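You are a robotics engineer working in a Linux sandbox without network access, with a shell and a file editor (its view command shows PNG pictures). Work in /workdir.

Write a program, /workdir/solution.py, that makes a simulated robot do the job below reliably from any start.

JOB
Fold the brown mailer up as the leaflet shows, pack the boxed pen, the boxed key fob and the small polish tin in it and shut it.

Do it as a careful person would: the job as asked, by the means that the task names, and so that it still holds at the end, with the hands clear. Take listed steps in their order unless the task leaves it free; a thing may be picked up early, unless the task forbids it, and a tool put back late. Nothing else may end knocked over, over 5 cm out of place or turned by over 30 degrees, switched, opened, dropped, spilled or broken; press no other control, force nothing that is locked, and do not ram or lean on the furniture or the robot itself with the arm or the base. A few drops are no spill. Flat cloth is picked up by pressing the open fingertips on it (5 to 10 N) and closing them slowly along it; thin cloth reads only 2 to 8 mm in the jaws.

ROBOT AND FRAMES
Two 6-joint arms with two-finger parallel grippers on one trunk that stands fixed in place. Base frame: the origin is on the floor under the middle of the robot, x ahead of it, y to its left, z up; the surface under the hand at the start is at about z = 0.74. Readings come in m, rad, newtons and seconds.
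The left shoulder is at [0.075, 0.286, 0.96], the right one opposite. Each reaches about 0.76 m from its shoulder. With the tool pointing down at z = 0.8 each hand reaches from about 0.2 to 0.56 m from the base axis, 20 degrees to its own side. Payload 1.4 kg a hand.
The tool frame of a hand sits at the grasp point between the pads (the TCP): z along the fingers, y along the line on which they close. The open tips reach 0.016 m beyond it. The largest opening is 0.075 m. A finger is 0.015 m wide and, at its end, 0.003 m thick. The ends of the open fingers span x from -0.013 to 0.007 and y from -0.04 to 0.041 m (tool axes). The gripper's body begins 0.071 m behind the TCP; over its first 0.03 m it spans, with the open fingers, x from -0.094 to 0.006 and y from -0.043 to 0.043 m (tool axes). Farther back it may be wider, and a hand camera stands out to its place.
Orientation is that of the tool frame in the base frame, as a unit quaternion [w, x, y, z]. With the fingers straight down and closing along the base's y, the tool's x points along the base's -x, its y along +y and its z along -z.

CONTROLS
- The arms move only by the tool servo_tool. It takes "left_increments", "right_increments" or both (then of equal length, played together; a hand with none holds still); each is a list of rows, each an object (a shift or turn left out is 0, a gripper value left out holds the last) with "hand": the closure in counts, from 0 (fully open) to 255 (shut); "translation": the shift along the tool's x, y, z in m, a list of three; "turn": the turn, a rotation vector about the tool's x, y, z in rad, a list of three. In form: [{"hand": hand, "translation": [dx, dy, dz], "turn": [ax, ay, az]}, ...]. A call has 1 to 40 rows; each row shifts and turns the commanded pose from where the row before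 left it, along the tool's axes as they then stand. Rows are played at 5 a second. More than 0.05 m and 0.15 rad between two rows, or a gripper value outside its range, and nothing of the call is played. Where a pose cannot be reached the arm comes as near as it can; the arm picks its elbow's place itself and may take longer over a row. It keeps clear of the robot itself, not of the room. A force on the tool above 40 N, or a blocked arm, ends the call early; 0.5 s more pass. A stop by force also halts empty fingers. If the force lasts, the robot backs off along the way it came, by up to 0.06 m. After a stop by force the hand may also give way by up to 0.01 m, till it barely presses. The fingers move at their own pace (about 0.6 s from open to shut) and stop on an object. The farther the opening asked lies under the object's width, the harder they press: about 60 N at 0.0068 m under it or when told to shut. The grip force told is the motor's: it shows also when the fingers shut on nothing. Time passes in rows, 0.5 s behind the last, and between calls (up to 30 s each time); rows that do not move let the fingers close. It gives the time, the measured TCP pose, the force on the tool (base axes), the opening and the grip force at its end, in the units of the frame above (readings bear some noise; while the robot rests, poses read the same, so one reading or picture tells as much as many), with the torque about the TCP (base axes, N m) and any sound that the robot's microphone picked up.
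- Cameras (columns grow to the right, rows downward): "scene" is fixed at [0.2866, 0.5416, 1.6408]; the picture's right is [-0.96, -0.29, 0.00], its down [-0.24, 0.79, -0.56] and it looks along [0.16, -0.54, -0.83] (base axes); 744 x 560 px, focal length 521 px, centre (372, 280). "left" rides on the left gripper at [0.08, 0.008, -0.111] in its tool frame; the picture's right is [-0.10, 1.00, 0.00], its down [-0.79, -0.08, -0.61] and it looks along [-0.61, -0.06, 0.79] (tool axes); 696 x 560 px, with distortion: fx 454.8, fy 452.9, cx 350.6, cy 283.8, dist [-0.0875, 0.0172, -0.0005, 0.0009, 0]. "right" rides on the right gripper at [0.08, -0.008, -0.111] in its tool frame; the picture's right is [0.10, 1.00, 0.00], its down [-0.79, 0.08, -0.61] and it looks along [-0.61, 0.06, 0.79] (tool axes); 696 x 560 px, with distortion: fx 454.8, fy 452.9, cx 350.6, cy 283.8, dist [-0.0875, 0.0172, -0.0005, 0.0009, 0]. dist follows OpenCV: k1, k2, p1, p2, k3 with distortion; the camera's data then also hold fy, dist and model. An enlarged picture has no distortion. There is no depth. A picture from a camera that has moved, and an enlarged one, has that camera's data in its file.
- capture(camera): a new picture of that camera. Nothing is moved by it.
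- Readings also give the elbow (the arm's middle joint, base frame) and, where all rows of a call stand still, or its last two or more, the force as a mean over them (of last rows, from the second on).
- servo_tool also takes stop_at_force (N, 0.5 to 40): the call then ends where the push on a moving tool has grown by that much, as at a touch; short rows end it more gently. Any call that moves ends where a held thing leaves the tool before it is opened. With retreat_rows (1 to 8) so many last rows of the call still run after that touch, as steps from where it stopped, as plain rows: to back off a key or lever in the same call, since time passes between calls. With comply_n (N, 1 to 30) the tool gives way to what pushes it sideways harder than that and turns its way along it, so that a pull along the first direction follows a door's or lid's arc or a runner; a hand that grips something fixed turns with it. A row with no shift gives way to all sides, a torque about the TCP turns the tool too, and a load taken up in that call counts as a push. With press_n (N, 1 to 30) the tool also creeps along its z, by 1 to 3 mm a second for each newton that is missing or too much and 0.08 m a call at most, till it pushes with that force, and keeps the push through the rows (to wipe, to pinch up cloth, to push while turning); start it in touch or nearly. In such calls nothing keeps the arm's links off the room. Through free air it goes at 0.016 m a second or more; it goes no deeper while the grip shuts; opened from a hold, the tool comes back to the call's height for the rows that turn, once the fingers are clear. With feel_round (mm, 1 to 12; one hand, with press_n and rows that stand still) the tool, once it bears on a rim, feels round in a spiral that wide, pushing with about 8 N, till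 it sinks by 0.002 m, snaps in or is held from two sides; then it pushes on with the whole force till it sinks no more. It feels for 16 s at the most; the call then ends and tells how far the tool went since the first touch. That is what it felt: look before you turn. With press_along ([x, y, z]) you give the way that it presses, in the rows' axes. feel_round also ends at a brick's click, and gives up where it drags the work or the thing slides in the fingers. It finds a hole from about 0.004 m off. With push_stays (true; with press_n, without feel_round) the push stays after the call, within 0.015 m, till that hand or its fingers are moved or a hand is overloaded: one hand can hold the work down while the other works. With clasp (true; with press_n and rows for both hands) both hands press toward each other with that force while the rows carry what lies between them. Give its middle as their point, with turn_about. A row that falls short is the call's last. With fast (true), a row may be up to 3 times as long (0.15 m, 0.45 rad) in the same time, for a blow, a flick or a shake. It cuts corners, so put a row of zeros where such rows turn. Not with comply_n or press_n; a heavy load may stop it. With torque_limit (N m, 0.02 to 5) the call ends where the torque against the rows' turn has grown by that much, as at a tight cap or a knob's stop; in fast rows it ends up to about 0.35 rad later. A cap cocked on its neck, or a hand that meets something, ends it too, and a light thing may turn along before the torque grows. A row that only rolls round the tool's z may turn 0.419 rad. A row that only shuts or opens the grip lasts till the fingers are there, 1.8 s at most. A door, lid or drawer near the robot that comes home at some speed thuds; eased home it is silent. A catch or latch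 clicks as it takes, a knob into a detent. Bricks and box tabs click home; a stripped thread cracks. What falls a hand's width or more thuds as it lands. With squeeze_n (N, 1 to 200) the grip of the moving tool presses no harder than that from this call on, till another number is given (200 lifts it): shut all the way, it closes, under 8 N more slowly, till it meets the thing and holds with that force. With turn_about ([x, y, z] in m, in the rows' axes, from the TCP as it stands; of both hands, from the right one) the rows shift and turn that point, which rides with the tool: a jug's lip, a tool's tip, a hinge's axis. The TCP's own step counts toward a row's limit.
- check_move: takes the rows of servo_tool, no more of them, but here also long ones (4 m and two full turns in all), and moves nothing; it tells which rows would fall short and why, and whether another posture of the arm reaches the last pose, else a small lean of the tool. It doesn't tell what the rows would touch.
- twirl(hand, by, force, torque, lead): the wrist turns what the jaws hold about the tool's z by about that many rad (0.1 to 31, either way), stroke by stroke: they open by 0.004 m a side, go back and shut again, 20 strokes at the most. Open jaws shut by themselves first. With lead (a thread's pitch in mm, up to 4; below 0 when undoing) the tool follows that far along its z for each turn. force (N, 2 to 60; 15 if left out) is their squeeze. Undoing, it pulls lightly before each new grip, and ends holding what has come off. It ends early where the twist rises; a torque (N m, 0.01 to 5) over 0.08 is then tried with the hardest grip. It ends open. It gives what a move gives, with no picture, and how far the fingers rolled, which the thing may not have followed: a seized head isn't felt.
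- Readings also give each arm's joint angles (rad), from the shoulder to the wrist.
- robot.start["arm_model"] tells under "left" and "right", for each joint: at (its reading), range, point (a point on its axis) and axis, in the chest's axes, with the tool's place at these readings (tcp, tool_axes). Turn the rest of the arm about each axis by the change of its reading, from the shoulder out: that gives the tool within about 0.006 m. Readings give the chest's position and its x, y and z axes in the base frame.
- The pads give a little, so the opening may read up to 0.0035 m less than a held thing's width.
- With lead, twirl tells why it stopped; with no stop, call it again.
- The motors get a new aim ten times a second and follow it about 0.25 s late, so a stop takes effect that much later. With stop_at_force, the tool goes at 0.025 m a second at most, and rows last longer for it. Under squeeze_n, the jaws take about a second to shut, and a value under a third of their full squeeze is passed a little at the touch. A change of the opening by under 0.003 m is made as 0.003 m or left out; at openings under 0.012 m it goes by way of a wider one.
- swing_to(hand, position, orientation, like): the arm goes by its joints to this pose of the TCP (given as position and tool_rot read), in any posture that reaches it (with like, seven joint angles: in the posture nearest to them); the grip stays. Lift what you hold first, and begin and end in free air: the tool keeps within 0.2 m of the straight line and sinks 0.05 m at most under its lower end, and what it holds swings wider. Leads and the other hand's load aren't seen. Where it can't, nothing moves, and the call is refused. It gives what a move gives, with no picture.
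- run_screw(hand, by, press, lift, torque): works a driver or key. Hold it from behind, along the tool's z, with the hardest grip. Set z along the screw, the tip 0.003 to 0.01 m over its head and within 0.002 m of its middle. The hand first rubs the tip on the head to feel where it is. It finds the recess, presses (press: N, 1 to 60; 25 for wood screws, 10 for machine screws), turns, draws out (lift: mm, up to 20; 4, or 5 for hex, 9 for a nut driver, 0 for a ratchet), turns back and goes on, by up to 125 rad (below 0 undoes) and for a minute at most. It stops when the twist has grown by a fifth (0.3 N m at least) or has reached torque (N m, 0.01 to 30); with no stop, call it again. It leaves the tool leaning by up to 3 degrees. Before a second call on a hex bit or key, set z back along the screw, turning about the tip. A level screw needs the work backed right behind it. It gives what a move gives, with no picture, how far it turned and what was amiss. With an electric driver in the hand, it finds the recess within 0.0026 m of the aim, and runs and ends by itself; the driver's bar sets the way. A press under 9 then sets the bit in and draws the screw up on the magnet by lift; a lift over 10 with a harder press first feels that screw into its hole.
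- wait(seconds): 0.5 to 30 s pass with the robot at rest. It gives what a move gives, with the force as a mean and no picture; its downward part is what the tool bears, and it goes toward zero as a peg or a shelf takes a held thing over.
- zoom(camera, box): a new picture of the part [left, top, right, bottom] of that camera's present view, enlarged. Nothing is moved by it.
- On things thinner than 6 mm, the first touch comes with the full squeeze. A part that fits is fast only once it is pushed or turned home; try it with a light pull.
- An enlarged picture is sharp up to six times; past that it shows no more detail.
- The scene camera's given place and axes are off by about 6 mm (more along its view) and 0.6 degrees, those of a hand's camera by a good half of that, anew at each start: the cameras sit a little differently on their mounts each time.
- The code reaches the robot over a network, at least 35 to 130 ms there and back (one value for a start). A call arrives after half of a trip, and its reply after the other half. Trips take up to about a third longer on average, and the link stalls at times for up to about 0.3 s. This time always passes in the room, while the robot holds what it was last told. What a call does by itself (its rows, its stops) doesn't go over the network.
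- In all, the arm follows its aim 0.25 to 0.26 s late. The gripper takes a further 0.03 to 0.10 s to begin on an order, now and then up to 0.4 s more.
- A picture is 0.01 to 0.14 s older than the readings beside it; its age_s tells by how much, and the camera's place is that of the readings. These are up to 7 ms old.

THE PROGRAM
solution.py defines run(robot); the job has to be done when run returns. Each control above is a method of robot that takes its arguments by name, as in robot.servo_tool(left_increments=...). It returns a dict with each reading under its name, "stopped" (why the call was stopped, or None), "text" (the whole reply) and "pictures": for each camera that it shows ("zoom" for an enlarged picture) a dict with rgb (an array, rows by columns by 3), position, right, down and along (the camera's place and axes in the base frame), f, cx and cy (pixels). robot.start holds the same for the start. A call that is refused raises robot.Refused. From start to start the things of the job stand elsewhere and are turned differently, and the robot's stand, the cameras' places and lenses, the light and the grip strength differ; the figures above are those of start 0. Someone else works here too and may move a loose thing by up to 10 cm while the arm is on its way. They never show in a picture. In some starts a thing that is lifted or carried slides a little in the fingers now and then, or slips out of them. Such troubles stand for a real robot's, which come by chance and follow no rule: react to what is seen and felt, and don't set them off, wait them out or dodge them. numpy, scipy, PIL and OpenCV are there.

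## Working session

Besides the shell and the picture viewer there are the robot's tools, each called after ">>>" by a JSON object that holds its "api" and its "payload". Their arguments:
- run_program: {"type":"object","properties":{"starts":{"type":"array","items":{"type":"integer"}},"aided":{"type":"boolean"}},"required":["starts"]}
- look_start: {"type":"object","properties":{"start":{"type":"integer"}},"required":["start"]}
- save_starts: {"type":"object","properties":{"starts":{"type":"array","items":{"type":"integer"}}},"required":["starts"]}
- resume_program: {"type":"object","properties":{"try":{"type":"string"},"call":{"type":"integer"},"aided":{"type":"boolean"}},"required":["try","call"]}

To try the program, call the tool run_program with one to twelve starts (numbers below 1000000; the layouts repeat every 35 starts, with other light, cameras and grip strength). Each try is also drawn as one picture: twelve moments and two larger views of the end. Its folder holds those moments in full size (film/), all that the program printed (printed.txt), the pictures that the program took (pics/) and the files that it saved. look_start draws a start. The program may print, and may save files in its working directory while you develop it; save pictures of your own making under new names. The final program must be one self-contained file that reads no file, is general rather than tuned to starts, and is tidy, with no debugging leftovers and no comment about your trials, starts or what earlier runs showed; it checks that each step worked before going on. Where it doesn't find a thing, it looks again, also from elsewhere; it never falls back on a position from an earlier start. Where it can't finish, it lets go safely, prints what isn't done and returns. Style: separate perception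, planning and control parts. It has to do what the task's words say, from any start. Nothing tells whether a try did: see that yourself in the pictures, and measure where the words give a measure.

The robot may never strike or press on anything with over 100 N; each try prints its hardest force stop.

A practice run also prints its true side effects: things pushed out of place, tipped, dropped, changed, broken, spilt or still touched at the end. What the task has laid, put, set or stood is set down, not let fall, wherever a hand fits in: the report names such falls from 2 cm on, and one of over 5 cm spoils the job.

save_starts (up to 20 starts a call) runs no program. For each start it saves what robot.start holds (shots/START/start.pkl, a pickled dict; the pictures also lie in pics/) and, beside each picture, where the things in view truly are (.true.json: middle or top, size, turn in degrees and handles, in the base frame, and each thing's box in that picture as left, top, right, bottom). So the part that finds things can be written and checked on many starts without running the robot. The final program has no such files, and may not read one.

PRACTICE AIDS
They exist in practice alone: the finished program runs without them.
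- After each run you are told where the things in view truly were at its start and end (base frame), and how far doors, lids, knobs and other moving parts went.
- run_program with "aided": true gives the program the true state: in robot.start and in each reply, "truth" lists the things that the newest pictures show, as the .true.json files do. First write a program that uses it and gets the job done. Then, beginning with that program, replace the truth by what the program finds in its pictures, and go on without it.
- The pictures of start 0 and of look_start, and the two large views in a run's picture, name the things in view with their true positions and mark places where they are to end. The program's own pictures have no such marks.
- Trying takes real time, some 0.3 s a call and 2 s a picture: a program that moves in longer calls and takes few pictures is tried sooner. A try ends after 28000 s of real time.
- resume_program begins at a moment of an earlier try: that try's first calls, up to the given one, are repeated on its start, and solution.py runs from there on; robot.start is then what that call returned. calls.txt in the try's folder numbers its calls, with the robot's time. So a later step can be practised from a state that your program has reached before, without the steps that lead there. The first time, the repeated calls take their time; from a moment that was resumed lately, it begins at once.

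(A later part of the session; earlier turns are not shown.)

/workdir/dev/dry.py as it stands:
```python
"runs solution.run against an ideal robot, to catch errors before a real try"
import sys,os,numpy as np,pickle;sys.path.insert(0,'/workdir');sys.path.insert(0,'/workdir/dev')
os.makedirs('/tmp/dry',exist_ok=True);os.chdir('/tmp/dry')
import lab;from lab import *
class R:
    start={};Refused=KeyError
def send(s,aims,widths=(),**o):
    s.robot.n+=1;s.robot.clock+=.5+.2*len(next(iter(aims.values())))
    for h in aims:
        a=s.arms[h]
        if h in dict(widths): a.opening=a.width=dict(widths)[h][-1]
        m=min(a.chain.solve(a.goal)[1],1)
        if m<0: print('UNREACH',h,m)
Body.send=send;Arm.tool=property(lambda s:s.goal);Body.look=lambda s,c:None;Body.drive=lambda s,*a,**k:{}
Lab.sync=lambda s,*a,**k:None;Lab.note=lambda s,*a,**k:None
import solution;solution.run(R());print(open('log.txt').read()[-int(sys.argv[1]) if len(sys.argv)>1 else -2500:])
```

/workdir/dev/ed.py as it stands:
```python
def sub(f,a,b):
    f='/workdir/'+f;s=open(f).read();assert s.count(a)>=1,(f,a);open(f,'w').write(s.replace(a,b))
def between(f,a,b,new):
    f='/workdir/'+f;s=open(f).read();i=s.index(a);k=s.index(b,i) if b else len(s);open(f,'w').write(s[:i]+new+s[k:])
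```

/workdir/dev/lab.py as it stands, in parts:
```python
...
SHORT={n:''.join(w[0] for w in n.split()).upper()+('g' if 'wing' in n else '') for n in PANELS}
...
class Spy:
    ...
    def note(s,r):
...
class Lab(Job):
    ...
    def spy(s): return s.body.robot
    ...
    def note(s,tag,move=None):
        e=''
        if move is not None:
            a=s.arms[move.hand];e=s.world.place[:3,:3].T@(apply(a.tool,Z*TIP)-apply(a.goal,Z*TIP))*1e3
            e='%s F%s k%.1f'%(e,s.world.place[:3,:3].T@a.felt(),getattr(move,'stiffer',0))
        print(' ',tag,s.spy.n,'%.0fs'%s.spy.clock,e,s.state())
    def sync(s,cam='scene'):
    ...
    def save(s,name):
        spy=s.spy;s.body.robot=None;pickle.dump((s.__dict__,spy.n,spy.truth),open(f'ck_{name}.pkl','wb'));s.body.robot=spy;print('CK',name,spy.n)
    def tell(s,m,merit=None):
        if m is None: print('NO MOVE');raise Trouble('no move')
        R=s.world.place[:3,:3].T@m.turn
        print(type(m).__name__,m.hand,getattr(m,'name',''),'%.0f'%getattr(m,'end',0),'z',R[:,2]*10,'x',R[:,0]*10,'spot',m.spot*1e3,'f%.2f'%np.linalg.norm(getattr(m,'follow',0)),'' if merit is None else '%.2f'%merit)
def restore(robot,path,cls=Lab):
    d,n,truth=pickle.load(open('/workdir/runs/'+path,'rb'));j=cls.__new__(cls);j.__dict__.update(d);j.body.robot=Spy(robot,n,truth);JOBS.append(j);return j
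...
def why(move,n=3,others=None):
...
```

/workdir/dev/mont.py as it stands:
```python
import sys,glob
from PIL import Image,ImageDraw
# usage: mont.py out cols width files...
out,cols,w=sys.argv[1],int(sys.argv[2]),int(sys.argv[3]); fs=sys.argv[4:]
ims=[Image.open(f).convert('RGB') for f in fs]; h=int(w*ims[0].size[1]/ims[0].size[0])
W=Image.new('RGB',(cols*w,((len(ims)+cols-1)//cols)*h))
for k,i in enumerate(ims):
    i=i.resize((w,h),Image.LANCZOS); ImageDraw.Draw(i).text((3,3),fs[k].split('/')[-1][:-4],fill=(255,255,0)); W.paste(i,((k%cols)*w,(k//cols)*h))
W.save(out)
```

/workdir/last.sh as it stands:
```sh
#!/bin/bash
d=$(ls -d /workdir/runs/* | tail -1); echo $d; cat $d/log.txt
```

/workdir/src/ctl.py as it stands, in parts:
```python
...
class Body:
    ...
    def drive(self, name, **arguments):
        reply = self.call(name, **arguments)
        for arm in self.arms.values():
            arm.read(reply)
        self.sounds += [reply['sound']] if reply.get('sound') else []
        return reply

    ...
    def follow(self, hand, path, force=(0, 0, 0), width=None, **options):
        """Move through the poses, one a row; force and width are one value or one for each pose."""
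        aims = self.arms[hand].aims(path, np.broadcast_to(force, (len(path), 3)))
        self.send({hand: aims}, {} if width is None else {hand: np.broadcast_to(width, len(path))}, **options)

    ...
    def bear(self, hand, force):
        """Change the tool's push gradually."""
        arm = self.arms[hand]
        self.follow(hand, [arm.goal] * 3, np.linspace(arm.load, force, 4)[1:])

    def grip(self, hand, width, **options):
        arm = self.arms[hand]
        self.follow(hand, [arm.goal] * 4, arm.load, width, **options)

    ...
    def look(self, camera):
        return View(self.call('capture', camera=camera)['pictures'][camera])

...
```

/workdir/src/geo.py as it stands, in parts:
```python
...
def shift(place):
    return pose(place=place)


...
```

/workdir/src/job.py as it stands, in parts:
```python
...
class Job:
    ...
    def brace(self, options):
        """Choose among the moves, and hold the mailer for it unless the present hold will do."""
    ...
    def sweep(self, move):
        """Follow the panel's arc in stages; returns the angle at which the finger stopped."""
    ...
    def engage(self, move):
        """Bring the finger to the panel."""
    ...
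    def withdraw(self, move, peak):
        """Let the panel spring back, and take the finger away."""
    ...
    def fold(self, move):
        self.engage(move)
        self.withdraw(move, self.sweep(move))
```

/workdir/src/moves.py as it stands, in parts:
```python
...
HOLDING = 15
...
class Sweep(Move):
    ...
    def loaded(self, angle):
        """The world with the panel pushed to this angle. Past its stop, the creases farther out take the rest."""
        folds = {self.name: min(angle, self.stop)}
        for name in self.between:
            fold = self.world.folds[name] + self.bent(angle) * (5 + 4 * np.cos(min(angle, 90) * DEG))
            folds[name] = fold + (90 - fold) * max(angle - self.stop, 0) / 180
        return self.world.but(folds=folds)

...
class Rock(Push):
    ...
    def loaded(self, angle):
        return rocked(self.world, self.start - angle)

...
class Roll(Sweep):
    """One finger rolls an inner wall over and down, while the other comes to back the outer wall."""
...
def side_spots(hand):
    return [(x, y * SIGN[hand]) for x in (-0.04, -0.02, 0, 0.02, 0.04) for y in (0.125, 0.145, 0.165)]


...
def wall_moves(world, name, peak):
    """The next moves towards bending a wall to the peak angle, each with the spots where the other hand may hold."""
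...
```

```bash
cd /workdir; ./last.sh | cut -c1-170
```

```text
/workdir/runs/047_start17
Press left  0 z [ 2.4 -5.6 -7.9] x [-9.7 -2.  -1.5] spot [-10. -30.   3.] f0.00 0.47
Push right right back ear 154 z [ 0.9  9.2 -3.9] x [-10.    1.   -0.2] spot [  78. -146.    0.] f0.36 
  in 226 410s [-2.3 -1.  -5.4] F[-0.7 -0.3 -0.1] k1.0 (0.428 0.151 0.741 y6 t0) FW=83 BW=76 L=10 LFE=-8 RFE=-8
  stage 227 412s [-8.5 -0.9 -5.5] F[0.5 1.9 0.2] k1.0 (0.428 0.151 0.741 y6 t0) FW=83 BW=76 L=10 LFE=-8 RFE=-8 RBE=40
  stage 228 413s [-5.6 -0.2 -7. ] F[ 0.4  1.2 -0. ] k0.6 (0.428 0.151 0.741 y6 t0) FW=83 BW=76 L=10 LFE=-8 RFE=-8 RBE=67
  stage 229 415s [-6.5 -1.3 -6. ] F[ 1.1  1.6 -0.6] k0.5 (0.428 0.151 0.741 y6 t0) FW=83 BW=76 L=10 LFE=-8 RFE=-8 RBE=94
  stage 230 416s [-1.4  2.7 -0.8] F[ 0.7  0.4 -0.3] k0.7 (0.428 0.151 0.741 y6 t0) FW=83 BW=73 L=10 LFE=-8 RFE=-8 RBE=128
  stage 231 418s [1.4 2.6 6.6] F[ 2.   1.5 -2. ] k0.5 (0.428 0.151 0.741 y6 t0) FW=83 BW=65 L=10 LFE=-8 RFE=-8 RBE=152
  settled 232 419s [ 1.3 -0.4  1.4] F[-0.1 -0.3 -0. ] k0.5 (0.428 0.151 0.741 y6 t0) FW=83 BW=65 L=10 LFE=-8 RFE=-8 RBE=152
  off 234 423s [-1.7  0.5 -4.2] F[-0.9 -1.3  1. ] k0.5 (0.428 0.151 0.741 y6 t0) FW=83 BW=55 L=9 LFE=-8 RFE=-8 RBE=79
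CK RBE 236
Push right right front ear 154 z [ 4.8  3.7 -8. ] x [-4.3  8.9  1.6] spot [ -78. -146.    0.] f0.19 
  in 242 434s [1.  3.1 3.3] F[-0.4 -0.9  1.1] k1.0 (0.428 0.151 0.741 y6 t0) FW=83 BW=55 L=9 LFE=-8 RFE=-3 RBE=79
  stage 243 436s [2.5 2.7 5. ] F[ 0.4 -0.5  0.8] k1.0 (0.428 0.151 0.741 y6 t0) FW=88 BW=55 L=9 LFE=-8 RFE=34 RBE=79
  stage 244 438s [-0.7  1.8  2.7] F[-0.2  0.2  0.7] k0.8 (0.428 0.151 0.741 y6 t0) FW=89 BW=55 L=9 LFE=-8 RFE=67 RBE=79
  stage 245 439s [3.8 0.1 2.2] F[-0.9  0.4  0.7] k0.6 (0.428 0.151 0.741 y6 t0) FW=83 BW=55 L=9 LFE=-8 RFE=94 RBE=79
  stage 246 441s [3.5 0.8 3.3] F[-1.   0.4  0.6] k0.7 (0.428 0.151 0.741 y6 t0) FW=79 BW=55 L=9 LFE=-8 RFE=122 RBE=79
  stage 247 442s [0.7 0.9 2.4] F[-1.2 -0.1  0.8] k0.8 (0.428 0.151 0.741 y6 t0) FW=76 BW=55 L=9 LFE=-8 RFE=150 RBE=79
  settled 247 442s [0.7 0.9 2.4] F[-1.2 -0.1  0.8] k0.8 (0.428 0.151 0.741 y6 t0) FW=76 BW=55 L=9 LFE=-8 RFE=150 RBE=79
  off 249 446s [-0.5  0.8 -4.9] F[-1.3 -1.7  1.5] k0.8 (0.428 0.151 0.741 y6 t0) FW=75 BW=55 L=9 LFE=-8 RFE=77 RBE=79
CK RFE 251
Press right  0 z [ 1.8  5.8 -7.9] x [-9.6 -0.8 -2.8] spot [-30.  30.   3.] f0.00 0.37
Push left left back ear 154 z [ 0.2 -8.8 -4.8] x [-10.   -0.5   0.5] spot [ 78. 146.   0.] f0.29 
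  in 264 476s [-1.3  2.5 -2.3] F[-1.  -1.5 -1.4] k1.0 (0.428 0.151 0.741 y7 t0) FW=75 BW=61 L=9 LFE=-8 LBE=5 RFE=77 RBE=78
  stage 265 478s [-6.9  0.8  0.1] F[ 1.1 -2.6 -1. ] k1.0 (0.428 0.151 0.741 y7 t0) FW=75 BW=63 L=9 LFE=-8 LBE=40 RFE=77 RBE=78
  stage 266 479s [-9.9  1.5  1.5] F[ 2.9 -4.1 -2.3] k0.6 (0.428 0.151 0.741 y7 t0) FW=75 BW=64 L=9 LFE=-8 LBE=64 RFE=77 RBE=78
  stage 267 481s [-6.7  1.5 -0.3] F[ 3.4 -4.  -2.4] k0.5 (0.428 0.151 0.741 y7 t0) FW=75 BW=65 L=9 LFE=-8 LBE=91 RFE=77 RBE=78
  stage 268 483s [-5.2  1.5 -2.2] F[ 3.3 -3.7 -2.6] k0.8 (0.428 0.151 0.741 y7 t0) FW=75 BW=65 L=9 LFE=-8 LBE=121 RFE=77 RBE=78
  stage 269 484s [2.  3.4 3.6] F[ 4.7 -4.4 -4.1] k1.9 (0.428 0.151 0.741 y6 t0) FW=75 BW=58 L=9 LFE=-8 LBE=151 RFE=77 RBE=78
  settled 271 486s [2.2 0.8 1.2] F[ 0.7 -3.3 -2.3] k2.2 (0.428 0.151 0.741 y6 t0) FW=75 BW=58 L=9 LFE=-8 LBE=155 RFE=77 RBE=78
  off 273 490s [ 3.   6.3 -0.5] F[ 1.6 -3.1 -1.8] k2.2 (0.428 0.151 0.741 y6 t0) FW=75 BW=57 L=9 LFE=-8 LBE=84 RFE=77 RBE=78
CK LBE 275
Push left left front ear 154 z [ 4.1 -5.6 -7.2] x [-3.7 -8.3  4.2] spot [-78. 146.   0.] f0.34 
  in 280 501s [1.9 4.9 0.9] F[ 4.  -5.5 -4.7] k1.0 (0.428 0.151 0.741 y6 t0) FW=75 BW=57 L=9 LFE~-8 LBE=84 RFE=77 RBE=78
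  stage 281 503s [3.8 4.1 2.2] F[ 3.3 -4.4 -3.8] k1.0 (0.428 0.151 0.741 y6 t0) FW=76 BW=57 L=9 LFE~-8 LBE=84 RFE=77 RBE=78
  stage 282 505s [1.1 4.1 1.4] F[ 1.9 -4.4 -3.8] k0.8 (0.428 0.151 0.741 y6 t0) FW=78 BW=57 L=9 LFE~-8 LBE=84 RFE=77 RBE=78
  stage 283 506s [ 1.2 -1.1  3. ] F[ 0.1 -2.6 -2.6] k1.2 (0.428 0.151 0.741 y6 t0) FW=77 BW=57 L=9 LFE~-8 LBE=84 RFE=77 RBE=78
  stage 284 508s [-2.1  0.6  0.9] F[ 0.1 -2.8 -3.3] k1.1 (0.428 0.151 0.741 y6 t0) FW=77 BW=57 L=9 LFE~-8 LBE=84 RFE=77 RBE=78
  stage 285 510s [-7.5  1.3 -0.3] F[-0.6 -1.7 -2.9] k1.0 (0.428 0.151 0.741 y6 t0) FW=73 BW=57 L=9 LFE~-8 LBE=84 RFE=77 RBE=78
  settled 287 511s [-0.7  0.8  1.4] F[-0.5 -3.7 -7. ] k0.7 (0.428 0.151 0.741 y6 t0) FW=73 BW=57 L=9 LFE~-8 LBE=84 RFE=77 RBE=78
  off 289 515s [0.7 4.  0.1] F[ 1.1 -2.6 -3.1] k0.7 (0.428 0.151 0.741 y6 t0) FW=73 BW=57 L=9 LFE~-8 LBE=84 RFE=77 RBE=78
CK LFE 291
real 199
```

```bash
cd /workdir; cat > solution.py <<'E'
import sys; sys.path.insert(0,'/workdir/dev')
from lab import *
@quiet
def run(robot):
    j=restore(robot,'047_start17/ck_LFE.pkl');w=j.world;b=j.body
    j.spy.truth['left front ear']['now']=87;w.folds['left front ear']=87
    m=j.brace(wall_moves(w,'back wall',92));j.tell(m);j.fold(m);j.sync('left');j.note('restored');j.save('rest')
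    n='right outer wall'
    for k in range(3):
        m=j.brace(wall_moves(w,n,150));j.tell(m);j.fold(m);j.sync('right');j.note('side')
        if m.end>100: break
    j.save('side')
E
python3 dev/dry.py
```

```text
Press right  0 z [ 3.9  1.7 -9.1] x [-6.8  7.2 -1.6] spot [   0. -145.    3.] f0.00 0.71
Hook left back wall 92 z [ 0.4 -2.6 -9.7] x [ 1.5 -9.5  2.6] spot [237.2 112.    0. ] f0.50 
CK rest 306
Press left  0 z [  0.   0. -10.] x [-7.9  6.1  0. ] spot [-30.  30.   3.] f0.00 1.16
Hook right right outer wall 30 z [ 1.7  2.4 -9.6] x [-9.8  0.4 -1.7] spot [ -30. -249.    0.] f0.60 
Press left  0 z [-1.3 -1.7 -9.8] x [ 0.7  9.8 -1.8] spot [30. 80.  3.] f0.00 0.31
Hook right right outer wall 150 z [ 4.6  4.7 -7.5] x [-8.8  1.7 -4.3] spot [ -30. -249.    0.] f0.15 
CK side 340
real 9
```

```bash
cd /workdir; python3 - <<'E'
import sys;sys.path.insert(0,'dev')
from ed import *
between('src/moves.py',"            bearing = self.spot[..., 0]","        return worst","""            bearing = self.spot[..., :2] + moment[..., 1::-1] * [1, -1] / (HOLDING - force[2])
            beyond = np.abs(bearing) - np.stack(np.broadcast_arrays(0.045, np.maximum(np.abs(self.spot[..., 1]), 0.08)), -1)
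            worst = np.maximum(worst, np.abs(moment[..., 2]) + 10 * np.maximum(beyond, 0).max(-1))
""")
E
python3 dev/dry.py
```

```text
Press right  0 z [ 3.9  1.7 -9.1] x [-6.8  7.2 -1.6] spot [   0. -145.    3.] f0.00 0.71
Hook left back wall 92 z [ 0.4 -2.6 -9.7] x [ 1.5 -9.5  2.6] spot [237.2 112.    0. ] f0.50 
CK rest 306
Press left  0 z [  0.   0. -10.] x [-7.9  6.1  0. ] spot [-30.  30.   3.] f0.00 1.16
Hook right right outer wall 30 z [ 1.7  2.4 -9.6] x [-9.8  0.4 -1.7] spot [ -30. -249.    0.] f0.60 
Press left  0 z [-1.3 -1.7 -9.8] x [ 0.7  9.8 -1.8] spot [30. 80.  3.] f0.00 0.18
Hook right right outer wall 150 z [ 4.6  4.7 -7.5] x [-8.8  1.7 -4.3] spot [ -30. -249.    0.] f0.15 
CK side 340
real 7
```

>>> {"api": "resume_program", "payload": {"try": "runs/047_start17", "call": 291, "aided": true}}

```text
start 17: the program ran to its end; ended at 634 s after 80 calls; force stops 0; side effects: mb box is still touched; picture: runs/048_start17/film.png
truly, at the start (base frame, m): brown mailer middle [0.341, 0.09, 0.741], turned -69.0 degrees; boxed pen middle [0.413, -0.265, 0.766], turned -139.0 degrees; brown mailer inside top [0.345, 0.092, 0.743], turned -69.0 degrees; boxed key fob middle [0.37, -0.329, 0.766], turned -139.0 degrees; small polish tin middle [0.29, -0.226, 0.766], turned -139.0 degrees; brown mailer front wall middle [0.251, 0.055, 0.741], turned to 0.0 degrees (shut 90.0, open 0.0); order board middle [0.365, -0.267, 0.749], turned -139.0 degrees; brown mailer right front ear middle [0.299, -0.064, 0.741], turned to -0.0 degrees (shut 90.0, open 0.0); brown mailer right outer wall middle [0.392, -0.039, 0.741], turned to 0.0 degrees (shut 90.0, open 0.0); brown mailer left front ear middle [0.206, 0.174, 0.741], turned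 to -0.0 degrees (shut 90.0, open 0.0); brown mailer right inner wall middle [0.42, -0.111, 0.741], turned to 0.0 degrees (shut 90.0, open 0.0); brown mailer right wall top middle [0.406, -0.076, 0.741], turned to 0.0 degrees (shut 90.0, open 0.0); brown mailer back wall middle [0.432, 0.125, 0.741], turned to -0.0 degrees (shut 90.0, open 0.0); brown mailer left outer wall middle [0.291, 0.219, 0.741], turned to 0.0 degrees (shut 90.0, open 0.0); brown mailer right back ear middle [0.477, 0.006, 0.741], turned to 0.0 degrees (shut 90.0, open 0.0); brown mailer left wall top middle [0.276, 0.256, 0.741], turned to 0.0 degrees (shut 90.0, open 0.0)
truly, at the end (base frame, m): brown mailer middle [0.429, 0.153, 0.741], turned -84.0 degrees; boxed pen middle [0.413, -0.265, 0.766], turned -139.0 degrees; brown mailer inside top [0.433, 0.154, 0.743], turned -84.0 degrees; boxed key fob middle [0.37, -0.329, 0.766], turned -139.0 degrees; brown mailer left outer wall middle [0.414, 0.291, 0.742], turned to 0.0 degrees (shut 90.0, open 0.0); brown mailer left front ear middle [0.372, 0.252, 0.782], turned to 79.6 degrees (shut 90.0, open 0.0); brown mailer left back ear middle [0.47, 0.261, 0.785], turned to 83.6 degrees (shut 90.0, open 0.0); brown mailer right inner wall middle [0.445, 0.001, 0.836], turned to 15.5 degrees (shut 90.0, open 0.0); brown mailer left wall top middle [0.409, 0.33, 0.742], turned to 0.0 degrees (shut 90.0, open 0.0); brown mailer front wall middle [0.358, 0.145, 0.775], turned to 73.6 degrees (shut 90.0, open 0.0); brown mailer back wall middle [0.506, 0.162, 0.773], turned to 62.4 degrees (shut 90.0, open 0.0); brown mailer right wall top middle [0.445, 0.002, 0.797], turned to 27.3 degrees (shut 90.0, open 0.0); brown mailer left inner wall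 middle [0.405, 0.368, 0.742], turned to -0.0 degrees (shut 90.0, open 0.0); brown mailer right front ear middle [0.395, 0.043, 0.782], turned to 77.2 degrees (shut 90.0, open 0.0); brown mailer right outer wall middle [0.442, 0.026, 0.768], turned to 47.6 degrees (shut 90.0, open 0.0); brown mailer left lid wing middle [0.529, 0.283, 0.861], turned to 1.0 degrees (shut 90.0, open 0.0)
truly, parts that move: brown mailer front wall turns from 90 (shut) to 0 (open) degrees: 0 at the start, 0 to 89.1 on the way, 73.6 at the end; brown mailer right front ear turns from 90 (shut) to 0 (open) degrees: -0 at the start, -8 to 149.7 on the way, 77.2 at the end; brown mailer right outer wall turns from 90 (shut) to 0 (open) degrees: 0 at the start, 0 to 90.4 on the way, 47.6 at the end; brown mailer left front ear turns from 90 (shut) to 0 (open) degrees: -0 at the start, -8 to 164.9 on the way, 79.6 at the end; brown mailer right inner wall turns from 90 (shut) to 0 (open) degrees: 0 at the start, -1.7 to 29 on the way, 15.5 at the end; brown mailer right wall top turns from 90 (shut) to 0 (open) degrees: 0 at the start, 0 to 54.6 on the way, 27.3 at the end; brown mailer back wall turns from 90 (shut) to 0 (open) degrees: -0 at the start, -0 to 76.1 on the way, 62.4 at the end; brown mailer left outer wall turns from 90 (shut) to 0 (open) degrees: 0 at the start, 0 to 0 on the way, 0 at the end
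```

```bash
cd /workdir; ./last.sh | cut -c1-170
```

```text
/workdir/runs/048_start17
Press right  0 z [ 3.9  1.7 -9.1] x [-6.8  7.2 -1.6] spot [   0. -145.    3.] f0.00 0.71
Hook left back wall 92 z [ 0.4 -2.6 -9.7] x [ 1.5 -9.5  2.6] spot [237.2 112.    0. ] f0.50 
  in 304 539s [-1.9  3.4 -2.1] F[ 0.2 -0.7 -0.5] k1.0 (0.429 0.153 0.741 y6 t0) FW=73 BW~61 L=9 LFE~87 LBE=84 RFE=77 RBE=78
  stage 305 541s [-4.9  2.8 -2.2] F[ 1.2 -1.5 -2.4] k1.0 (0.429 0.153 0.741 y6 t0) FW=73 BW~77 L=9 LFE~87 LBE=84 RFE=77 RBE=78
  stage 306 542s [-4.5  3.2 -3.6] F[ 1.  -1.4 -1.2] k0.5 (0.429 0.153 0.741 y6 t0) FW~73 BW~90 L=9 LFE=87 LBE=84 RFE=77 RBE=78
  stage 307 544s [ 0.4  3.9 -1. ] F[ 0.8 -1.5 -1.9] k0.5 (0.429 0.153 0.742 y6 t0) FW~74 BW~92 L=15 LFE=87 LBE=84 LLWg=5 RFE=77 RBE=78
  off 309 548s [1.9 3.6 9.3] F[ 0.4 -0.6  0.4] k0.5 (0.429 0.153 0.741 y6 t0) FW=73 BW=62 L=8 LFE~87 LBE~84 RFE=77 RBE=78
  restored 311 548s  (0.429 0.153 0.741 y6 t0) FW=73 BW=62 L=8 LFE~87 LBE=84 RFE~77 RBE=78
CK rest 311
Press left  0 z [  0.   0. -10.] x [-9.9  1.1  0. ] spot [-30.  30.   3.] f0.00 1.15
Hook right right outer wall 30 z [ 1.7  2.4 -9.6] x [-9.8  0.4 -1.7] spot [ -30. -249.    0.] f0.60 
  in 327 574s [-2.5 -4.3  1.5] F[ 0.1  3.1 -1.6] k1.0 (0.429 0.153 0.741 y6 t0) FW=73 BW=62 L=8 LFE=87 LBE=84 RFE~77 RBE=78
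  stage 328 576s [ 1.  22.4 -3.3] F[-0.6 -0.6  0.4] k1.0 (0.429 0.153 0.741 y6 t0) FW=73 BW=62 L~8 LFE=87 LBE=84 RFE~77 RBE=78 RWT=5 RIW=-2
  off 330 580s [-4.3  0.1 -3.5] F[-0.3 -0.7  2.4] k1.0 (0.429 0.153 0.741 y6 t0) FW=73 BW=62 L=8 LFE=87 LBE=84 RFE~77 RBE=78 RWT=5 RIW=-2
  side 332 580s  (0.429 0.153 0.741 y6 t0) FW=73 BW=62 L=8 LFE=87 LBE=84 RFE=77 RBE=78 RWT=5 RIW=-2
Hook right right outer wall 30 z [ 1.7  2.4 -9.6] x [-9.8  0.4 -1.7] spot [ -30. -249.    0.] f0.60 
  in 341 590s [-2.3 -4.4  1.7] F[-0.2  2.9 -1.2] k1.0 (0.429 0.153 0.741 y6 t0) FW=73 BW=62 L=8 LFE=87 LBE=84 RFE=77 RBE=78 RWT=5 RIW=-2
  stage 342 592s [-2.   9.3 -3.7] F[ 0.4  1.4 -0.7] k1.0 (0.429 0.153 0.741 y6 t0) FW=73 BW=62 L=8 LFE=87 LBE=84 RFE=77 RBE=78 ROW=11 RWT=42 RIW=14
  off 344 596s [-5.6 -1.1 -5.8] F[ 0.2 -0.4  2.7] k0.5 (0.429 0.153 0.741 y6 t0) FW=73 BW=62 L=8 LFE=87 LBE=84 RFE=77 RBE=78 RWT=17
  side 346 596s  (0.429 0.153 0.741 y6 t0) FW=73 BW=62 L=8 LFE=87 LBE=84 RFE=77 RBE=78 RWT=17
Press left  0 z [ 3.4 -2.5 -9.1] x [-8.   4.4 -4.2] spot [10. 80.  3.] f0.00 0.17
Hook right right outer wall 150 z [ 4.6  4.7 -7.5] x [-8.8  1.7 -4.3] spot [ -30. -249.    0.] f0.15 
  in 358 616s [ 1.9 -2.9  0.7] F[-0.3  0.8 -0.1] k1.0 (0.429 0.153 0.741 y6 t0) FW=73 BW=62 L=8 LFE=80 LBE=84 RFE=77 RBE=78 RWT=18
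  stage 359 618s [2.2 1.2 1.8] F[-0.9 -0.1  0.5] k1.0 (0.429 0.153 0.741 y6 t0) FW=73 BW=62 L~9 LFE=80 LBE=84 RFE=77 RBE=78 ROW=17 RWT=34 RIW=7
  stage 360 620s [ 0.7 -0.8 -2.3] F[ 1.3  2.4 -4.6] k0.8 (0.429 0.153 0.741 y6 t0) FW=73 BW=62 L~9 LFE=80 LBE=84 RFE=77 RBE=78 ROW=34 RWT=35 RIW=8
  stage 361 622s [0.4 0.5 3.9] F[ 0.2  1.  -1. ] k1.0 (0.429 0.153 0.741 y6 t0) FW=73 BW=62 L~9 LFE=80 LBE=84 RFE=77 RBE=78 ROW=54 RWT=33 RIW=8
  stage 362 623s [0.8 1.7 2.9] F[ 0.4  0.9 -0.8] k0.8 (0.429 0.153 0.741 y6 t0) FW=73 BW=62 L~9 LFE=80 LBE=84 RFE=83 RBE=79 ROW=70 RWT=33 RIW=7
  stage 363 625s [0.7 0.5 2.8] F[-0.3  0.7 -0.7] k0.6 (0.429 0.153 0.741 y6 t0) FW=73 BW=62 L=8 LFE=80 LBE=84 RFE=88 RBE=87 ROW=85 RWT=32 RIW=7
  stage 364 626s [0.4 1.9 5.2] F[-0.   0.6 -1.5] k0.7 (0.429 0.153 0.741 y6 t0) FW=73 BW=62 L=8 LFE=80 LBE=84 RFE=92 RBE=93 ROW=89 RWT=42 RIW=12
  stage 365 628s [0.9 3.3 6.6] F[ 0.4  0.6 -2.9] k1.0 (0.429 0.153 0.741 y6 t0) FW=74 BW=62 L=8 LFE=80 LBE=84 RFE=97 RBE=98 ROW=90 RWT=55 RIW=20
  settled 367 630s [0.7 1.7 0.1] F[-0.1  0.2 -5.4] k1.4 (0.429 0.153 0.741 y6 t0) FW=74 BW=62 L=8 LFE=80 LBE=84 RFE=92 RBE=94 ROW=88 RWT=53 RIW=29
  off 369 634s [ 1.5  1.8 -0.6] F[-0.6 -0.7  0.9] k1.4 (0.429 0.153 0.741 y6 t0) FW=74 BW=62 L=8 LFE=80 LBE=84 RFE=77 RBE=81 ROW=48 RWT=27 RIW=16
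  side 371 634s  (0.429 0.153 0.741 y6 t0) FW=74 BW=62 L~9 LFE=80 LBE=84 RFE=77 RBE~81 ROW=48 RWT=27 RIW=16
CK side 371
real 123
```

```bash
cd /workdir; cat > solution.py <<'E'
import sys; sys.path.insert(0,'/workdir/dev')
from lab import *
@quiet
def run(robot):
    j=restore(robot,'048_start17/ck_side.pkl');w=j.world;b=j.body;h='right';a=j.arms[h]
    m=Roll(h,w,h);why(m)
    m=j.brace([(m,FLOOR_SPOTS+side_spots('left'))]);j.tell(m)
    j.engage(m);j.sweep(m);b.look(h)
    b.bear(h,np.zeros(3))
    b.follow(h,[a.goal]*8,width=0,squeeze_n=20);j.note('pinch',m);print(a.width,j.spy.last['right_grip_force'])
    b.grip(h,.03,squeeze_n=200);j.note('open',m)
    b.go(h,a.goal@shift(-Z*.08));w.folds=m.loaded(270).folds;j.sync(h);j.note('off');j.save('roll')
E
python3 dev/dry.py
```

```text
EXC TypeError("'function' object is not subscriptable")
cands 66 reachable 12 ok 9
  merit 0.85 margin 0.26 z [ 3.4 -0.  -9.4] x [-9.4 -0.  -3.4] 0.0175 st11 floor depth 0.013
  merit 0.81 margin 0.41 z [ 5.  -0.  -8.7] x [-8.7 -0.  -5. ] 0.0159 st11 right wall top depth -0.079
  merit 0.81 margin 0.37 z [ 5.  -0.  -8.7] x [-8.7 -0.  -5. ] 0.0159 st11 right wall top depth -0.079
Roll right right outer wall 270 z [ 5.  -0.  -8.7] x [-8.7 -0.  -5. ] spot [   0. -231.    0.] f0.00 
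CK fail 385
Traceback (most recent call last):
  File "/workdir/dev/lab.py", line 76, in g
    try: f(robot)
         ~^^^^^^^
  File "/workdir/solution.py", line 10, in run
    b.follow(h,[a.goal]*8,width=0,squeeze_n=20);j.note('pinch',m);print(a.width,j.spy.last['right_grip_force'])
                                                                                ~~~~~~~~~~^^^^^^^^^^^^^^^^^^^^
TypeError: 'function' object is not subscriptable

real 1
```

>>> {"api": "resume_program", "payload": {"try": "runs/048_start17", "call": 371, "aided": true}}

```text
start 17: the program ran to its end; ended at 665 s after 21 calls; force stops 0; side effects: mb box is still touched; mb box right roll is still touched; mb box right inner is still touched; picture: runs/049_start17/film.png
truly, at the start (base frame, m): brown mailer middle [0.341, 0.09, 0.741], turned -69.0 degrees; boxed pen middle [0.413, -0.265, 0.766], turned -139.0 degrees; brown mailer inside top [0.345, 0.092, 0.743], turned -69.0 degrees; boxed key fob middle [0.37, -0.329, 0.766], turned -139.0 degrees; small polish tin middle [0.29, -0.226, 0.766], turned -139.0 degrees; brown mailer front wall middle [0.251, 0.055, 0.741], turned to 0.0 degrees (shut 90.0, open 0.0); order board middle [0.365, -0.267, 0.749], turned -139.0 degrees; brown mailer right front ear middle [0.299, -0.064, 0.741], turned to -0.0 degrees (shut 90.0, open 0.0); brown mailer right outer wall middle [0.392, -0.039, 0.741], turned to 0.0 degrees (shut 90.0, open 0.0); brown mailer left front ear middle [0.206, 0.174, 0.741], turned to -0.0 degrees (shut 90.0, open 0.0); brown mailer right inner wall middle [0.42, -0.111, 0.741], turned to 0.0 degrees (shut 90.0, open 0.0); brown mailer right wall top middle [0.406, -0.076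, 0.741], turned to 0.0 degrees (shut 90.0, open 0.0); brown mailer back wall middle [0.432, 0.125, 0.741], turned to -0.0 degrees (shut 90.0, open 0.0); brown mailer left outer wall middle [0.291, 0.219, 0.741], turned to 0.0 degrees (shut 90.0, open 0.0); brown mailer right back ear middle [0.477, 0.006, 0.741], turned to 0.0 degrees (shut 90.0, open 0.0); brown mailer left wall top middle [0.276, 0.256, 0.741], turned to 0.0 degrees (shut 90.0, open 0.0)
truly, at the end (base frame, m): brown mailer middle [0.429, 0.154, 0.741], turned -84.0 degrees; brown mailer inside top [0.433, 0.154, 0.743], turned -84.0 degrees; brown mailer right wall top middle [0.441, 0.043, 0.815], turned to 28.5 degrees (shut 90.0, open 0.0); brown mailer right inner wall middle [0.437, 0.079, 0.814], turned to 76.5 degrees (shut 90.0, open 0.0); brown mailer right front ear middle [0.396, 0.048, 0.782], turned to 86.9 degrees (shut 90.0, open 0.0); brown mailer left front ear middle [0.373, 0.253, 0.782], turned to 79.6 degrees (shut 90.0, open 0.0); brown mailer left outer wall middle [0.414, 0.292, 0.742], turned to 0.0 degrees (shut 90.0, open 0.0); brown mailer left back ear middle [0.47, 0.262, 0.784], turned to 83.6 degrees (shut 90.0, open 0.0); brown mailer right outer wall middle [0.441, 0.046, 0.777], turned to 82.3 degrees (shut 90.0, open 0.0); brown mailer right back ear middle [0.492, 0.058, 0.784], turned to 85.6 degrees (shut 90.0, open 0.0); brown mailer left wall top middle [0.409, 0.331, 0.742], turned to 0.0 degrees (shut 90.0, open 0.0); brown mailer front wall middle [0.358, 0.146, 0.775], turned to 73.6 degrees (shut 90.0, open 0.0); brown mailer back wall middle [0.506, 0.162, 0.773], turned to 63.1 degrees (shut 90.0, open 0.0); brown mailer left inner wall middle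 [0.405, 0.369, 0.742], turned to -0.0 degrees (shut 90.0, open 0.0); brown mailer right lid wing middle [0.554, 0.048, 0.862], turned to -0.1 degrees (shut 90.0, open 0.0); brown mailer left lid wing middle [0.528, 0.284, 0.862], turned to 1.0 degrees (shut 90.0, open 0.0)
truly, parts that move: brown mailer front wall turns from 90 (shut) to 0 (open) degrees: 0 at the start, 0 to 73.6 on the way, 73.6 at the end; brown mailer right front ear turns from 90 (shut) to 0 (open) degrees: -0 at the start, -0 to 97.4 on the way, 86.9 at the end; brown mailer right outer wall turns from 90 (shut) to 0 (open) degrees: 0 at the start, 0 to 90.7 on the way, 82.3 at the end; brown mailer left front ear turns from 90 (shut) to 0 (open) degrees: -0 at the start, -0 to 87 on the way, 79.6 at the end; brown mailer right inner wall turns from 90 (shut) to 0 (open) degrees: 0 at the start, -1.7 to 110.1 on the way, 76.5 at the end; brown mailer right wall top turns from 90 (shut) to 0 (open) degrees: 0 at the start, 0 to 54.6 on the way, 28.5 at the end; brown mailer back wall turns from 90 (shut) to 0 (open) degrees: -0 at the start, -0 to 63.1 on the way, 63.1 at the end; brown mailer left outer wall turns from 90 (shut) to 0 (open) degrees: 0 at the start, 0 to 0 on the way, 0 at the end
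EXC Trouble('stopped in row 7 (right hand): the held thing left the tool; the commanded pose is now the measured one')
```

```bash
cd /workdir; ./last.sh | cut -c1-170
```

```text
/workdir/runs/049_start17
cands 66 reachable 12 ok 9
  merit 0.85 margin 0.26 z [ 3.4 -0.  -9.4] x [-9.4 -0.  -3.4] 0.0175 st11 floor depth 0.013
  merit 0.81 margin 0.41 z [ 5.  -0.  -8.7] x [-8.7 -0.  -5. ] 0.0159 st11 right wall top depth -0.079
  merit 0.81 margin 0.37 z [ 5.  -0.  -8.7] x [-8.7 -0.  -5. ] 0.0159 st11 right wall top depth -0.079
Roll right right outer wall 270 z [ 5.  -0.  -8.7] x [-8.7 -0.  -5. ] spot [   0. -231.    0.] f0.00 
  in 376 642s [1.7 0.3 3.6] F[ 0.2  0.1 -0.8] k1.0 (0.429 0.153 0.741 y6 t0) FW=74 BW=62 L~8 LFE=80 LBE=84 RFE~77 RBE=81 ROW=48 RWT=29 RIW=16
  stage 377 643s [2.1 2.6 3.8] F[-0.1  0.3 -0.4] k1.0 (0.429 0.153 0.741 y6 t0) FW=74 BW=62 L~8 LFE=80 LBE=84 RFE~77 RBE=81 ROW=73 RWT=30 RIW=16
  stage 378 645s [1.5 2.8 0.7] F[-0.5  0.3 -0.4] k0.6 (0.429 0.153 0.741 y6 t0) FW=74 BW=62 L~8 LFE=80 LBE=84 RFE~77 RBE=89 ROW=88 RWT=38 RIW=21
  stage 379 647s [1.3 0.8 4.1] F[ 0.2  0.5 -1.4] k0.5 (0.429 0.153 0.741 y6 t0) FW=74 BW=62 L~8 LFE=80 LBE=84 RFE~77 RBE=92 ROW=88 RWT=45 RIW=28
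  stage 380 648s [1.3 0.6 3.8] F[-0.3 -0.2 -1.3] k0.8 (0.429 0.153 0.741 y6 t0) FW=74 BW=62 L~8 LFE=80 LBE=84 RFE~77 RBE=92 ROW=88 RWT=50 RIW=44
  stage 381 650s [ 1.6 -0.7  7.5] F[-0.2 -0.7 -2.5] k1.0 (0.429 0.153 0.741 y6 t0) FW=74 BW=62 L~8 LFE=80 LBE=84 RFE~77 RBE=90 ROW=88 RWT=35 RIW=76
  stage 382 652s [ 3.1 -1.1 19.9] F[ 2.8  1.1 -7.2] k1.3 (0.429 0.153 0.741 y6 t0) FW=74 BW=62 L~8 LFE=80 LBE=84 RFE~77 RBE=92 ROW=90 RWT=25 RIW=94
  stage 383 654s [ 3.4  3.5 29.9] F[  5.6   2.5 -11.5] k2.2 (0.429 0.153 0.741 y7 t0) FW=74 BW=62 L~9 LFE=80 LBE=84 RFE~77 RBE=91 ROW=90 RWT=14 RIW=108
  stage 384 656s [ 4.6 10.6 37.1] F[ 4.8  1.3 -8.4] k2.2 (0.430 0.154 0.741 y7 t0) FW=74 BW=63 L~9 LFE=80 LBE=84 RFE~77 RBE=90 ROW=90 RWT=13 RIW=110
  settled 386 657s [ 8.6 11.8 35.7] F[  8.3   2.6 -15.7] k2.2 (0.432 0.155 0.741 y8 t0) FW=74 BW=63 L~7 LFE=80 LBE=84 RFE~77 RBE=91 ROW=90 RWT=13 RIW=110
  pinch 389 661s [ 9.  11.9 36.5] F[  4.9   0.7 -10.8] k2.2 (0.433 0.155 0.741 y8 t0) FW=74 BW=63 L~7 LFE=80 LBE=84 RFE=92 RBE=92 ROW=91 RWT=15 RIW=107
0.0329 23.4
  open 390 662s [ 8.9 12.3 36.6] F[  4.9   0.7 -10.8] k2.2 (0.433 0.155 0.741 y8 t0) FW=74 BW=63 L~7 LFE=80 LBE=84 RFE=92 RBE=92 ROW=91 RWT=16 RIW=106
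   !! 391 stopped stopped in row 7 (right hand): the held thing left the tool; the commanded pose is now the measured one
CK fail 392
  File "/workdir/src/ctl.py", line 161, in go
    self.follow(hand, line(self.arms[hand].goal, tools, step), **options)
    ~~~~~~~~~~~^^^^^^^^^^^^^^^^^^^^^^^^^^^^^^^^^^^^^^^^^^^^^^^^^^^^^^^^^^
  File "/workdir/src/ctl.py", line 158, in follow
    self.send({hand: aims}, {} if width is None else {hand: np.broadcast_to(width, len(path))}, **options)
    ~~~~~~~~~^^^^^^^^^^^^^^^^^^^^^^^^^^^^^^^^^^^^^^^^^^^^^^^^^^^^^^^^^^^^^^^^^^^^^^^^^^^^^^^^^^^^^^^^^^^^^
  File "/workdir/src/ctl.py", line 135, in send
    raise Trouble(reply['stopped'] or short[0])
geo.Trouble: stopped in row 7 (right hand): the held thing left the tool; the commanded pose is now the measured one

real 43
```

```bash
cd /workdir; ls runs/049_start17/pics runs/049_start17/film | tr '\n' ' '; python3 dev/mont.py /tmp/m.png 2 696 runs/049_start17/pics/*right.png runs/049_start17/film/04*.png
```

```text
runs/049_start17/film: 00_515s.png 01_515s.png 02_542s.png 03_542s.png 04_572s.png 05_572s.png 06_604s.png 07_604s.png 08_634s.png 09_634s.png 10_665s.png 11_665s.png  runs/049_start17/pics: 426_scene.json 426_scene.png 442_right.json 442_right.png 
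```

View /tmp/m.png

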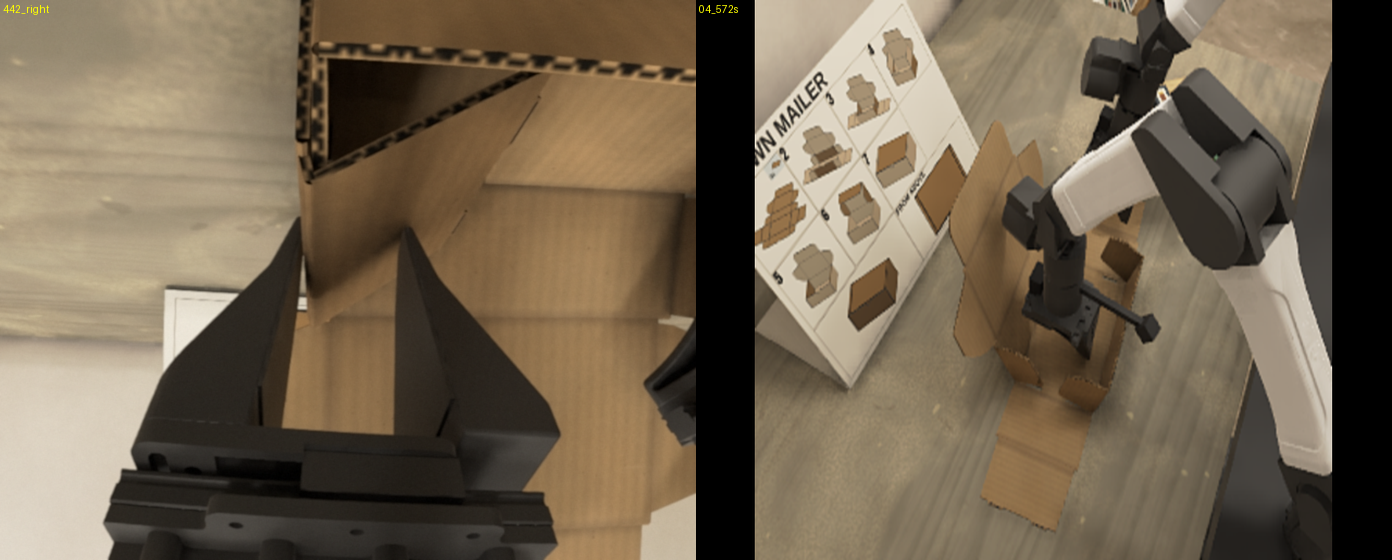

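```bash
cd /workdir; cat > solution.py <<'E'
import sys; sys.path.insert(0,'/workdir/dev')
from lab import *
@quiet
def run(robot):
    j=restore(robot,'048_start17/ck_side.pkl');w=j.world;b=j.body;h='right';a=j.arms[h]
    note=j.note;j.note=lambda t,m=None:None
    def st(t): print(t,{SHORT[n]:j.spy.truth[n]['now'] for n in PANELS if 'right' in n and 'wing' not in n})
    for hold in (0,0,0,30,0,60):
        m=j.brace(wall_moves(w,'right outer wall',88));j.engage(m);p=j.sweep(m);b.look(h);st('peak')
        for k in range(hold//30): b.drive('wait',seconds=30)
        j.withdraw(m,p);j.sync(h);st('rest %d'%hold)
E
python3 dev/dry.py | tail -3
```

```text
rest 60 {'RFE': 77.2, 'RBE': 80.8, 'ROW': 47.6, 'RWT': 27.3, 'RIW': 15.5}
real 3
```

>>> {"api": "resume_program", "payload": {"try": "runs/048_start17", "call": 371, "aided": true}}

```text
start 17: the program ran to its end; ended at 819 s after 82 calls; force stops 0; side effects: mb box is still touched; picture: runs/050_start17/film.png
truly, at the start (base frame, m): brown mailer middle [0.341, 0.09, 0.741], turned -69.0 degrees; boxed pen middle [0.413, -0.265, 0.766], turned -139.0 degrees; brown mailer inside top [0.345, 0.092, 0.743], turned -69.0 degrees; boxed key fob middle [0.37, -0.329, 0.766], turned -139.0 degrees; small polish tin middle [0.29, -0.226, 0.766], turned -139.0 degrees; brown mailer front wall middle [0.251, 0.055, 0.741], turned to 0.0 degrees (shut 90.0, open 0.0); order board middle [0.365, -0.267, 0.749], turned -139.0 degrees; brown mailer right front ear middle [0.299, -0.064, 0.741], turned to -0.0 degrees (shut 90.0, open 0.0); brown mailer right outer wall middle [0.392, -0.039, 0.741], turned to 0.0 degrees (shut 90.0, open 0.0); brown mailer left front ear middle [0.206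, 0.174, 0.741], turned to -0.0 degrees (shut 90.0, open 0.0); brown mailer right inner wall middle [0.42, -0.111, 0.741], turned to 0.0 degrees (shut 90.0, open 0.0); brown mailer right wall top middle [0.406, -0.076, 0.741], turned to 0.0 degrees (shut 90.0, open 0.0); brown mailer back wall middle [0.432, 0.125, 0.741], turned to -0.0 degrees (shut 90.0, open 0.0); brown mailer left outer wall middle [0.291, 0.219, 0.741], turned to 0.0 degrees (shut 90.0, open 0.0); brown mailer right back ear middle [0.477, 0.006, 0.741], turned to 0.0 degrees (shut 90.0, open 0.0); brown mailer left wall top middle [0.276, 0.256, 0.741], turned to 0.0 degrees (shut 90.0, open 0.0)
truly, at the end (base frame, m): brown mailer middle [0.429, 0.153, 0.741], turned -84.0 degrees; boxed pen middle [0.413, -0.265, 0.766], turned -139.0 degrees; brown mailer inside top [0.433, 0.153, 0.743], turned -84.0 degrees; boxed key fob middle [0.37, -0.329, 0.766], turned -139.0 degrees; brown mailer left outer wall middle [0.414, 0.291, 0.741], turned to 0.0 degrees (shut 90.0, open 0.0); brown mailer left front ear middle [0.373, 0.253, 0.782], turned to 79.6 degrees (shut 90.0, open 0.0); brown mailer left back ear middle [0.47, 0.261, 0.785], turned to 83.6 degrees (shut 90.0, open 0.0); brown mailer left wall top middle [0.41, 0.33, 0.742], turned to 0.0 degrees (shut 90.0, open 0.0); brown mailer right inner wall middle [0.448, -0.02, 0.823], turned to 13.1 degrees (shut 90.0, open 0.0); brown mailer front wall middle [0.358, 0.145, 0.775], turned to 73.6 degrees (shut 90.0, open 0.0); brown mailer back wall middle [0.506, 0.161, 0.773], turned to 62.4 degrees (shut 90.0, open 0.0); brown mailer right wall top middle [0.446, -0.008, 0.786], turned to 23.6 degrees (shut 90.0, open 0.0); brown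 mailer left inner wall middle [0.406, 0.368, 0.742], turned to -0.0 degrees (shut 90.0, open 0.0); brown mailer right front ear middle [0.395, 0.043, 0.782], turned to 77.1 degrees (shut 90.0, open 0.0); brown mailer left lid wing middle [0.529, 0.283, 0.861], turned to 1.0 degrees (shut 90.0, open 0.0); brown mailer right outer wall middle [0.443, 0.022, 0.763], turned to 36.2 degrees (shut 90.0, open 0.0)
truly, parts that move: brown mailer front wall turns from 90 (shut) to 0 (open) degrees: 0 at the start, 0 to 73.6 on the way, 73.6 at the end; brown mailer right front ear turns from 90 (shut) to 0 (open) degrees: -0 at the start, -0 to 87.5 on the way, 77.1 at the end; brown mailer right outer wall turns from 90 (shut) to 0 (open) degrees: 0 at the start, 0 to 84.1 on the way, 36.2 at the end; brown mailer left front ear turns from 90 (shut) to 0 (open) degrees: -0 at the start, -0 to 79.6 on the way, 79.6 at the end; brown mailer right inner wall turns from 90 (shut) to 0 (open) degrees: 0 at the start, 0 to 18.8 on the way, 13.1 at the end; brown mailer right wall top turns from 90 (shut) to 0 (open) degrees: 0 at the start, 0 to 34.4 on the way, 23.6 at the end; brown mailer back wall turns from 90 (shut) to 0 (open) degrees: -0 at the start, -0 to 62.4 on the way, 62.4 at the end; brown mailer left outer wall turns from 90 (shut) to 0 (open) degrees: 0 at the start, 0 to 0 on the way, 0 at the end
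```

```bash
cd /workdir; ./last.sh | cut -c1-170
```

```text
/workdir/runs/050_start17
peak {'RFE': 77.2, 'RBE': 80.8, 'ROW': np.float64(49.10408428631984), 'RWT': np.float64(23.767662806393357), 'RIW': 15.3}
rest 0 {'RFE': 77.2, 'RBE': 80.8, 'ROW': 36.2, 'RWT': 23.7, 'RIW': 13.3}
peak {'RFE': 77.2, 'RBE': 80.7, 'ROW': np.float64(47.962813341320434), 'RWT': 27.0, 'RIW': 15.3}
rest 0 {'RFE': 77.2, 'RBE': 80.8, 'ROW': 36.1, 'RWT': 23.0, 'RIW': 12.8}
peak {'RFE': 87.4, 'RBE': 86.3, 'ROW': 83.7, 'RWT': 33.9, 'RIW': 18.6}
rest 0 {'RFE': 77.2, 'RBE': 80.8, 'ROW': 47.6, 'RWT': 27.3, 'RIW': 15.5}
peak {'RFE': 77.2, 'RBE': 80.8, 'ROW': np.float64(47.962813341482196), 'RWT': 27.0, 'RIW': 15.3}
rest 30 {'RFE': 77.1, 'RBE': 80.7, 'ROW': 36.2, 'RWT': 23.5, 'RIW': 13.1}
peak {'RFE': 87.5, 'RBE': 86.5, 'ROW': 84.1, 'RWT': 34.4, 'RIW': 18.8}
rest 0 {'RFE': 77.2, 'RBE': 80.8, 'ROW': 47.6, 'RWT': 27.3, 'RIW': 15.5}
peak {'RFE': 77.2, 'RBE': 80.8, 'ROW': np.float64(49.10408431452637), 'RWT': np.float64(23.767662725014773), 'RIW': 15.3}
rest 60 {'RFE': 77.1, 'RBE': 80.7, 'ROW': 36.2, 'RWT': 23.6, 'RIW': 13.1}
real 205
```

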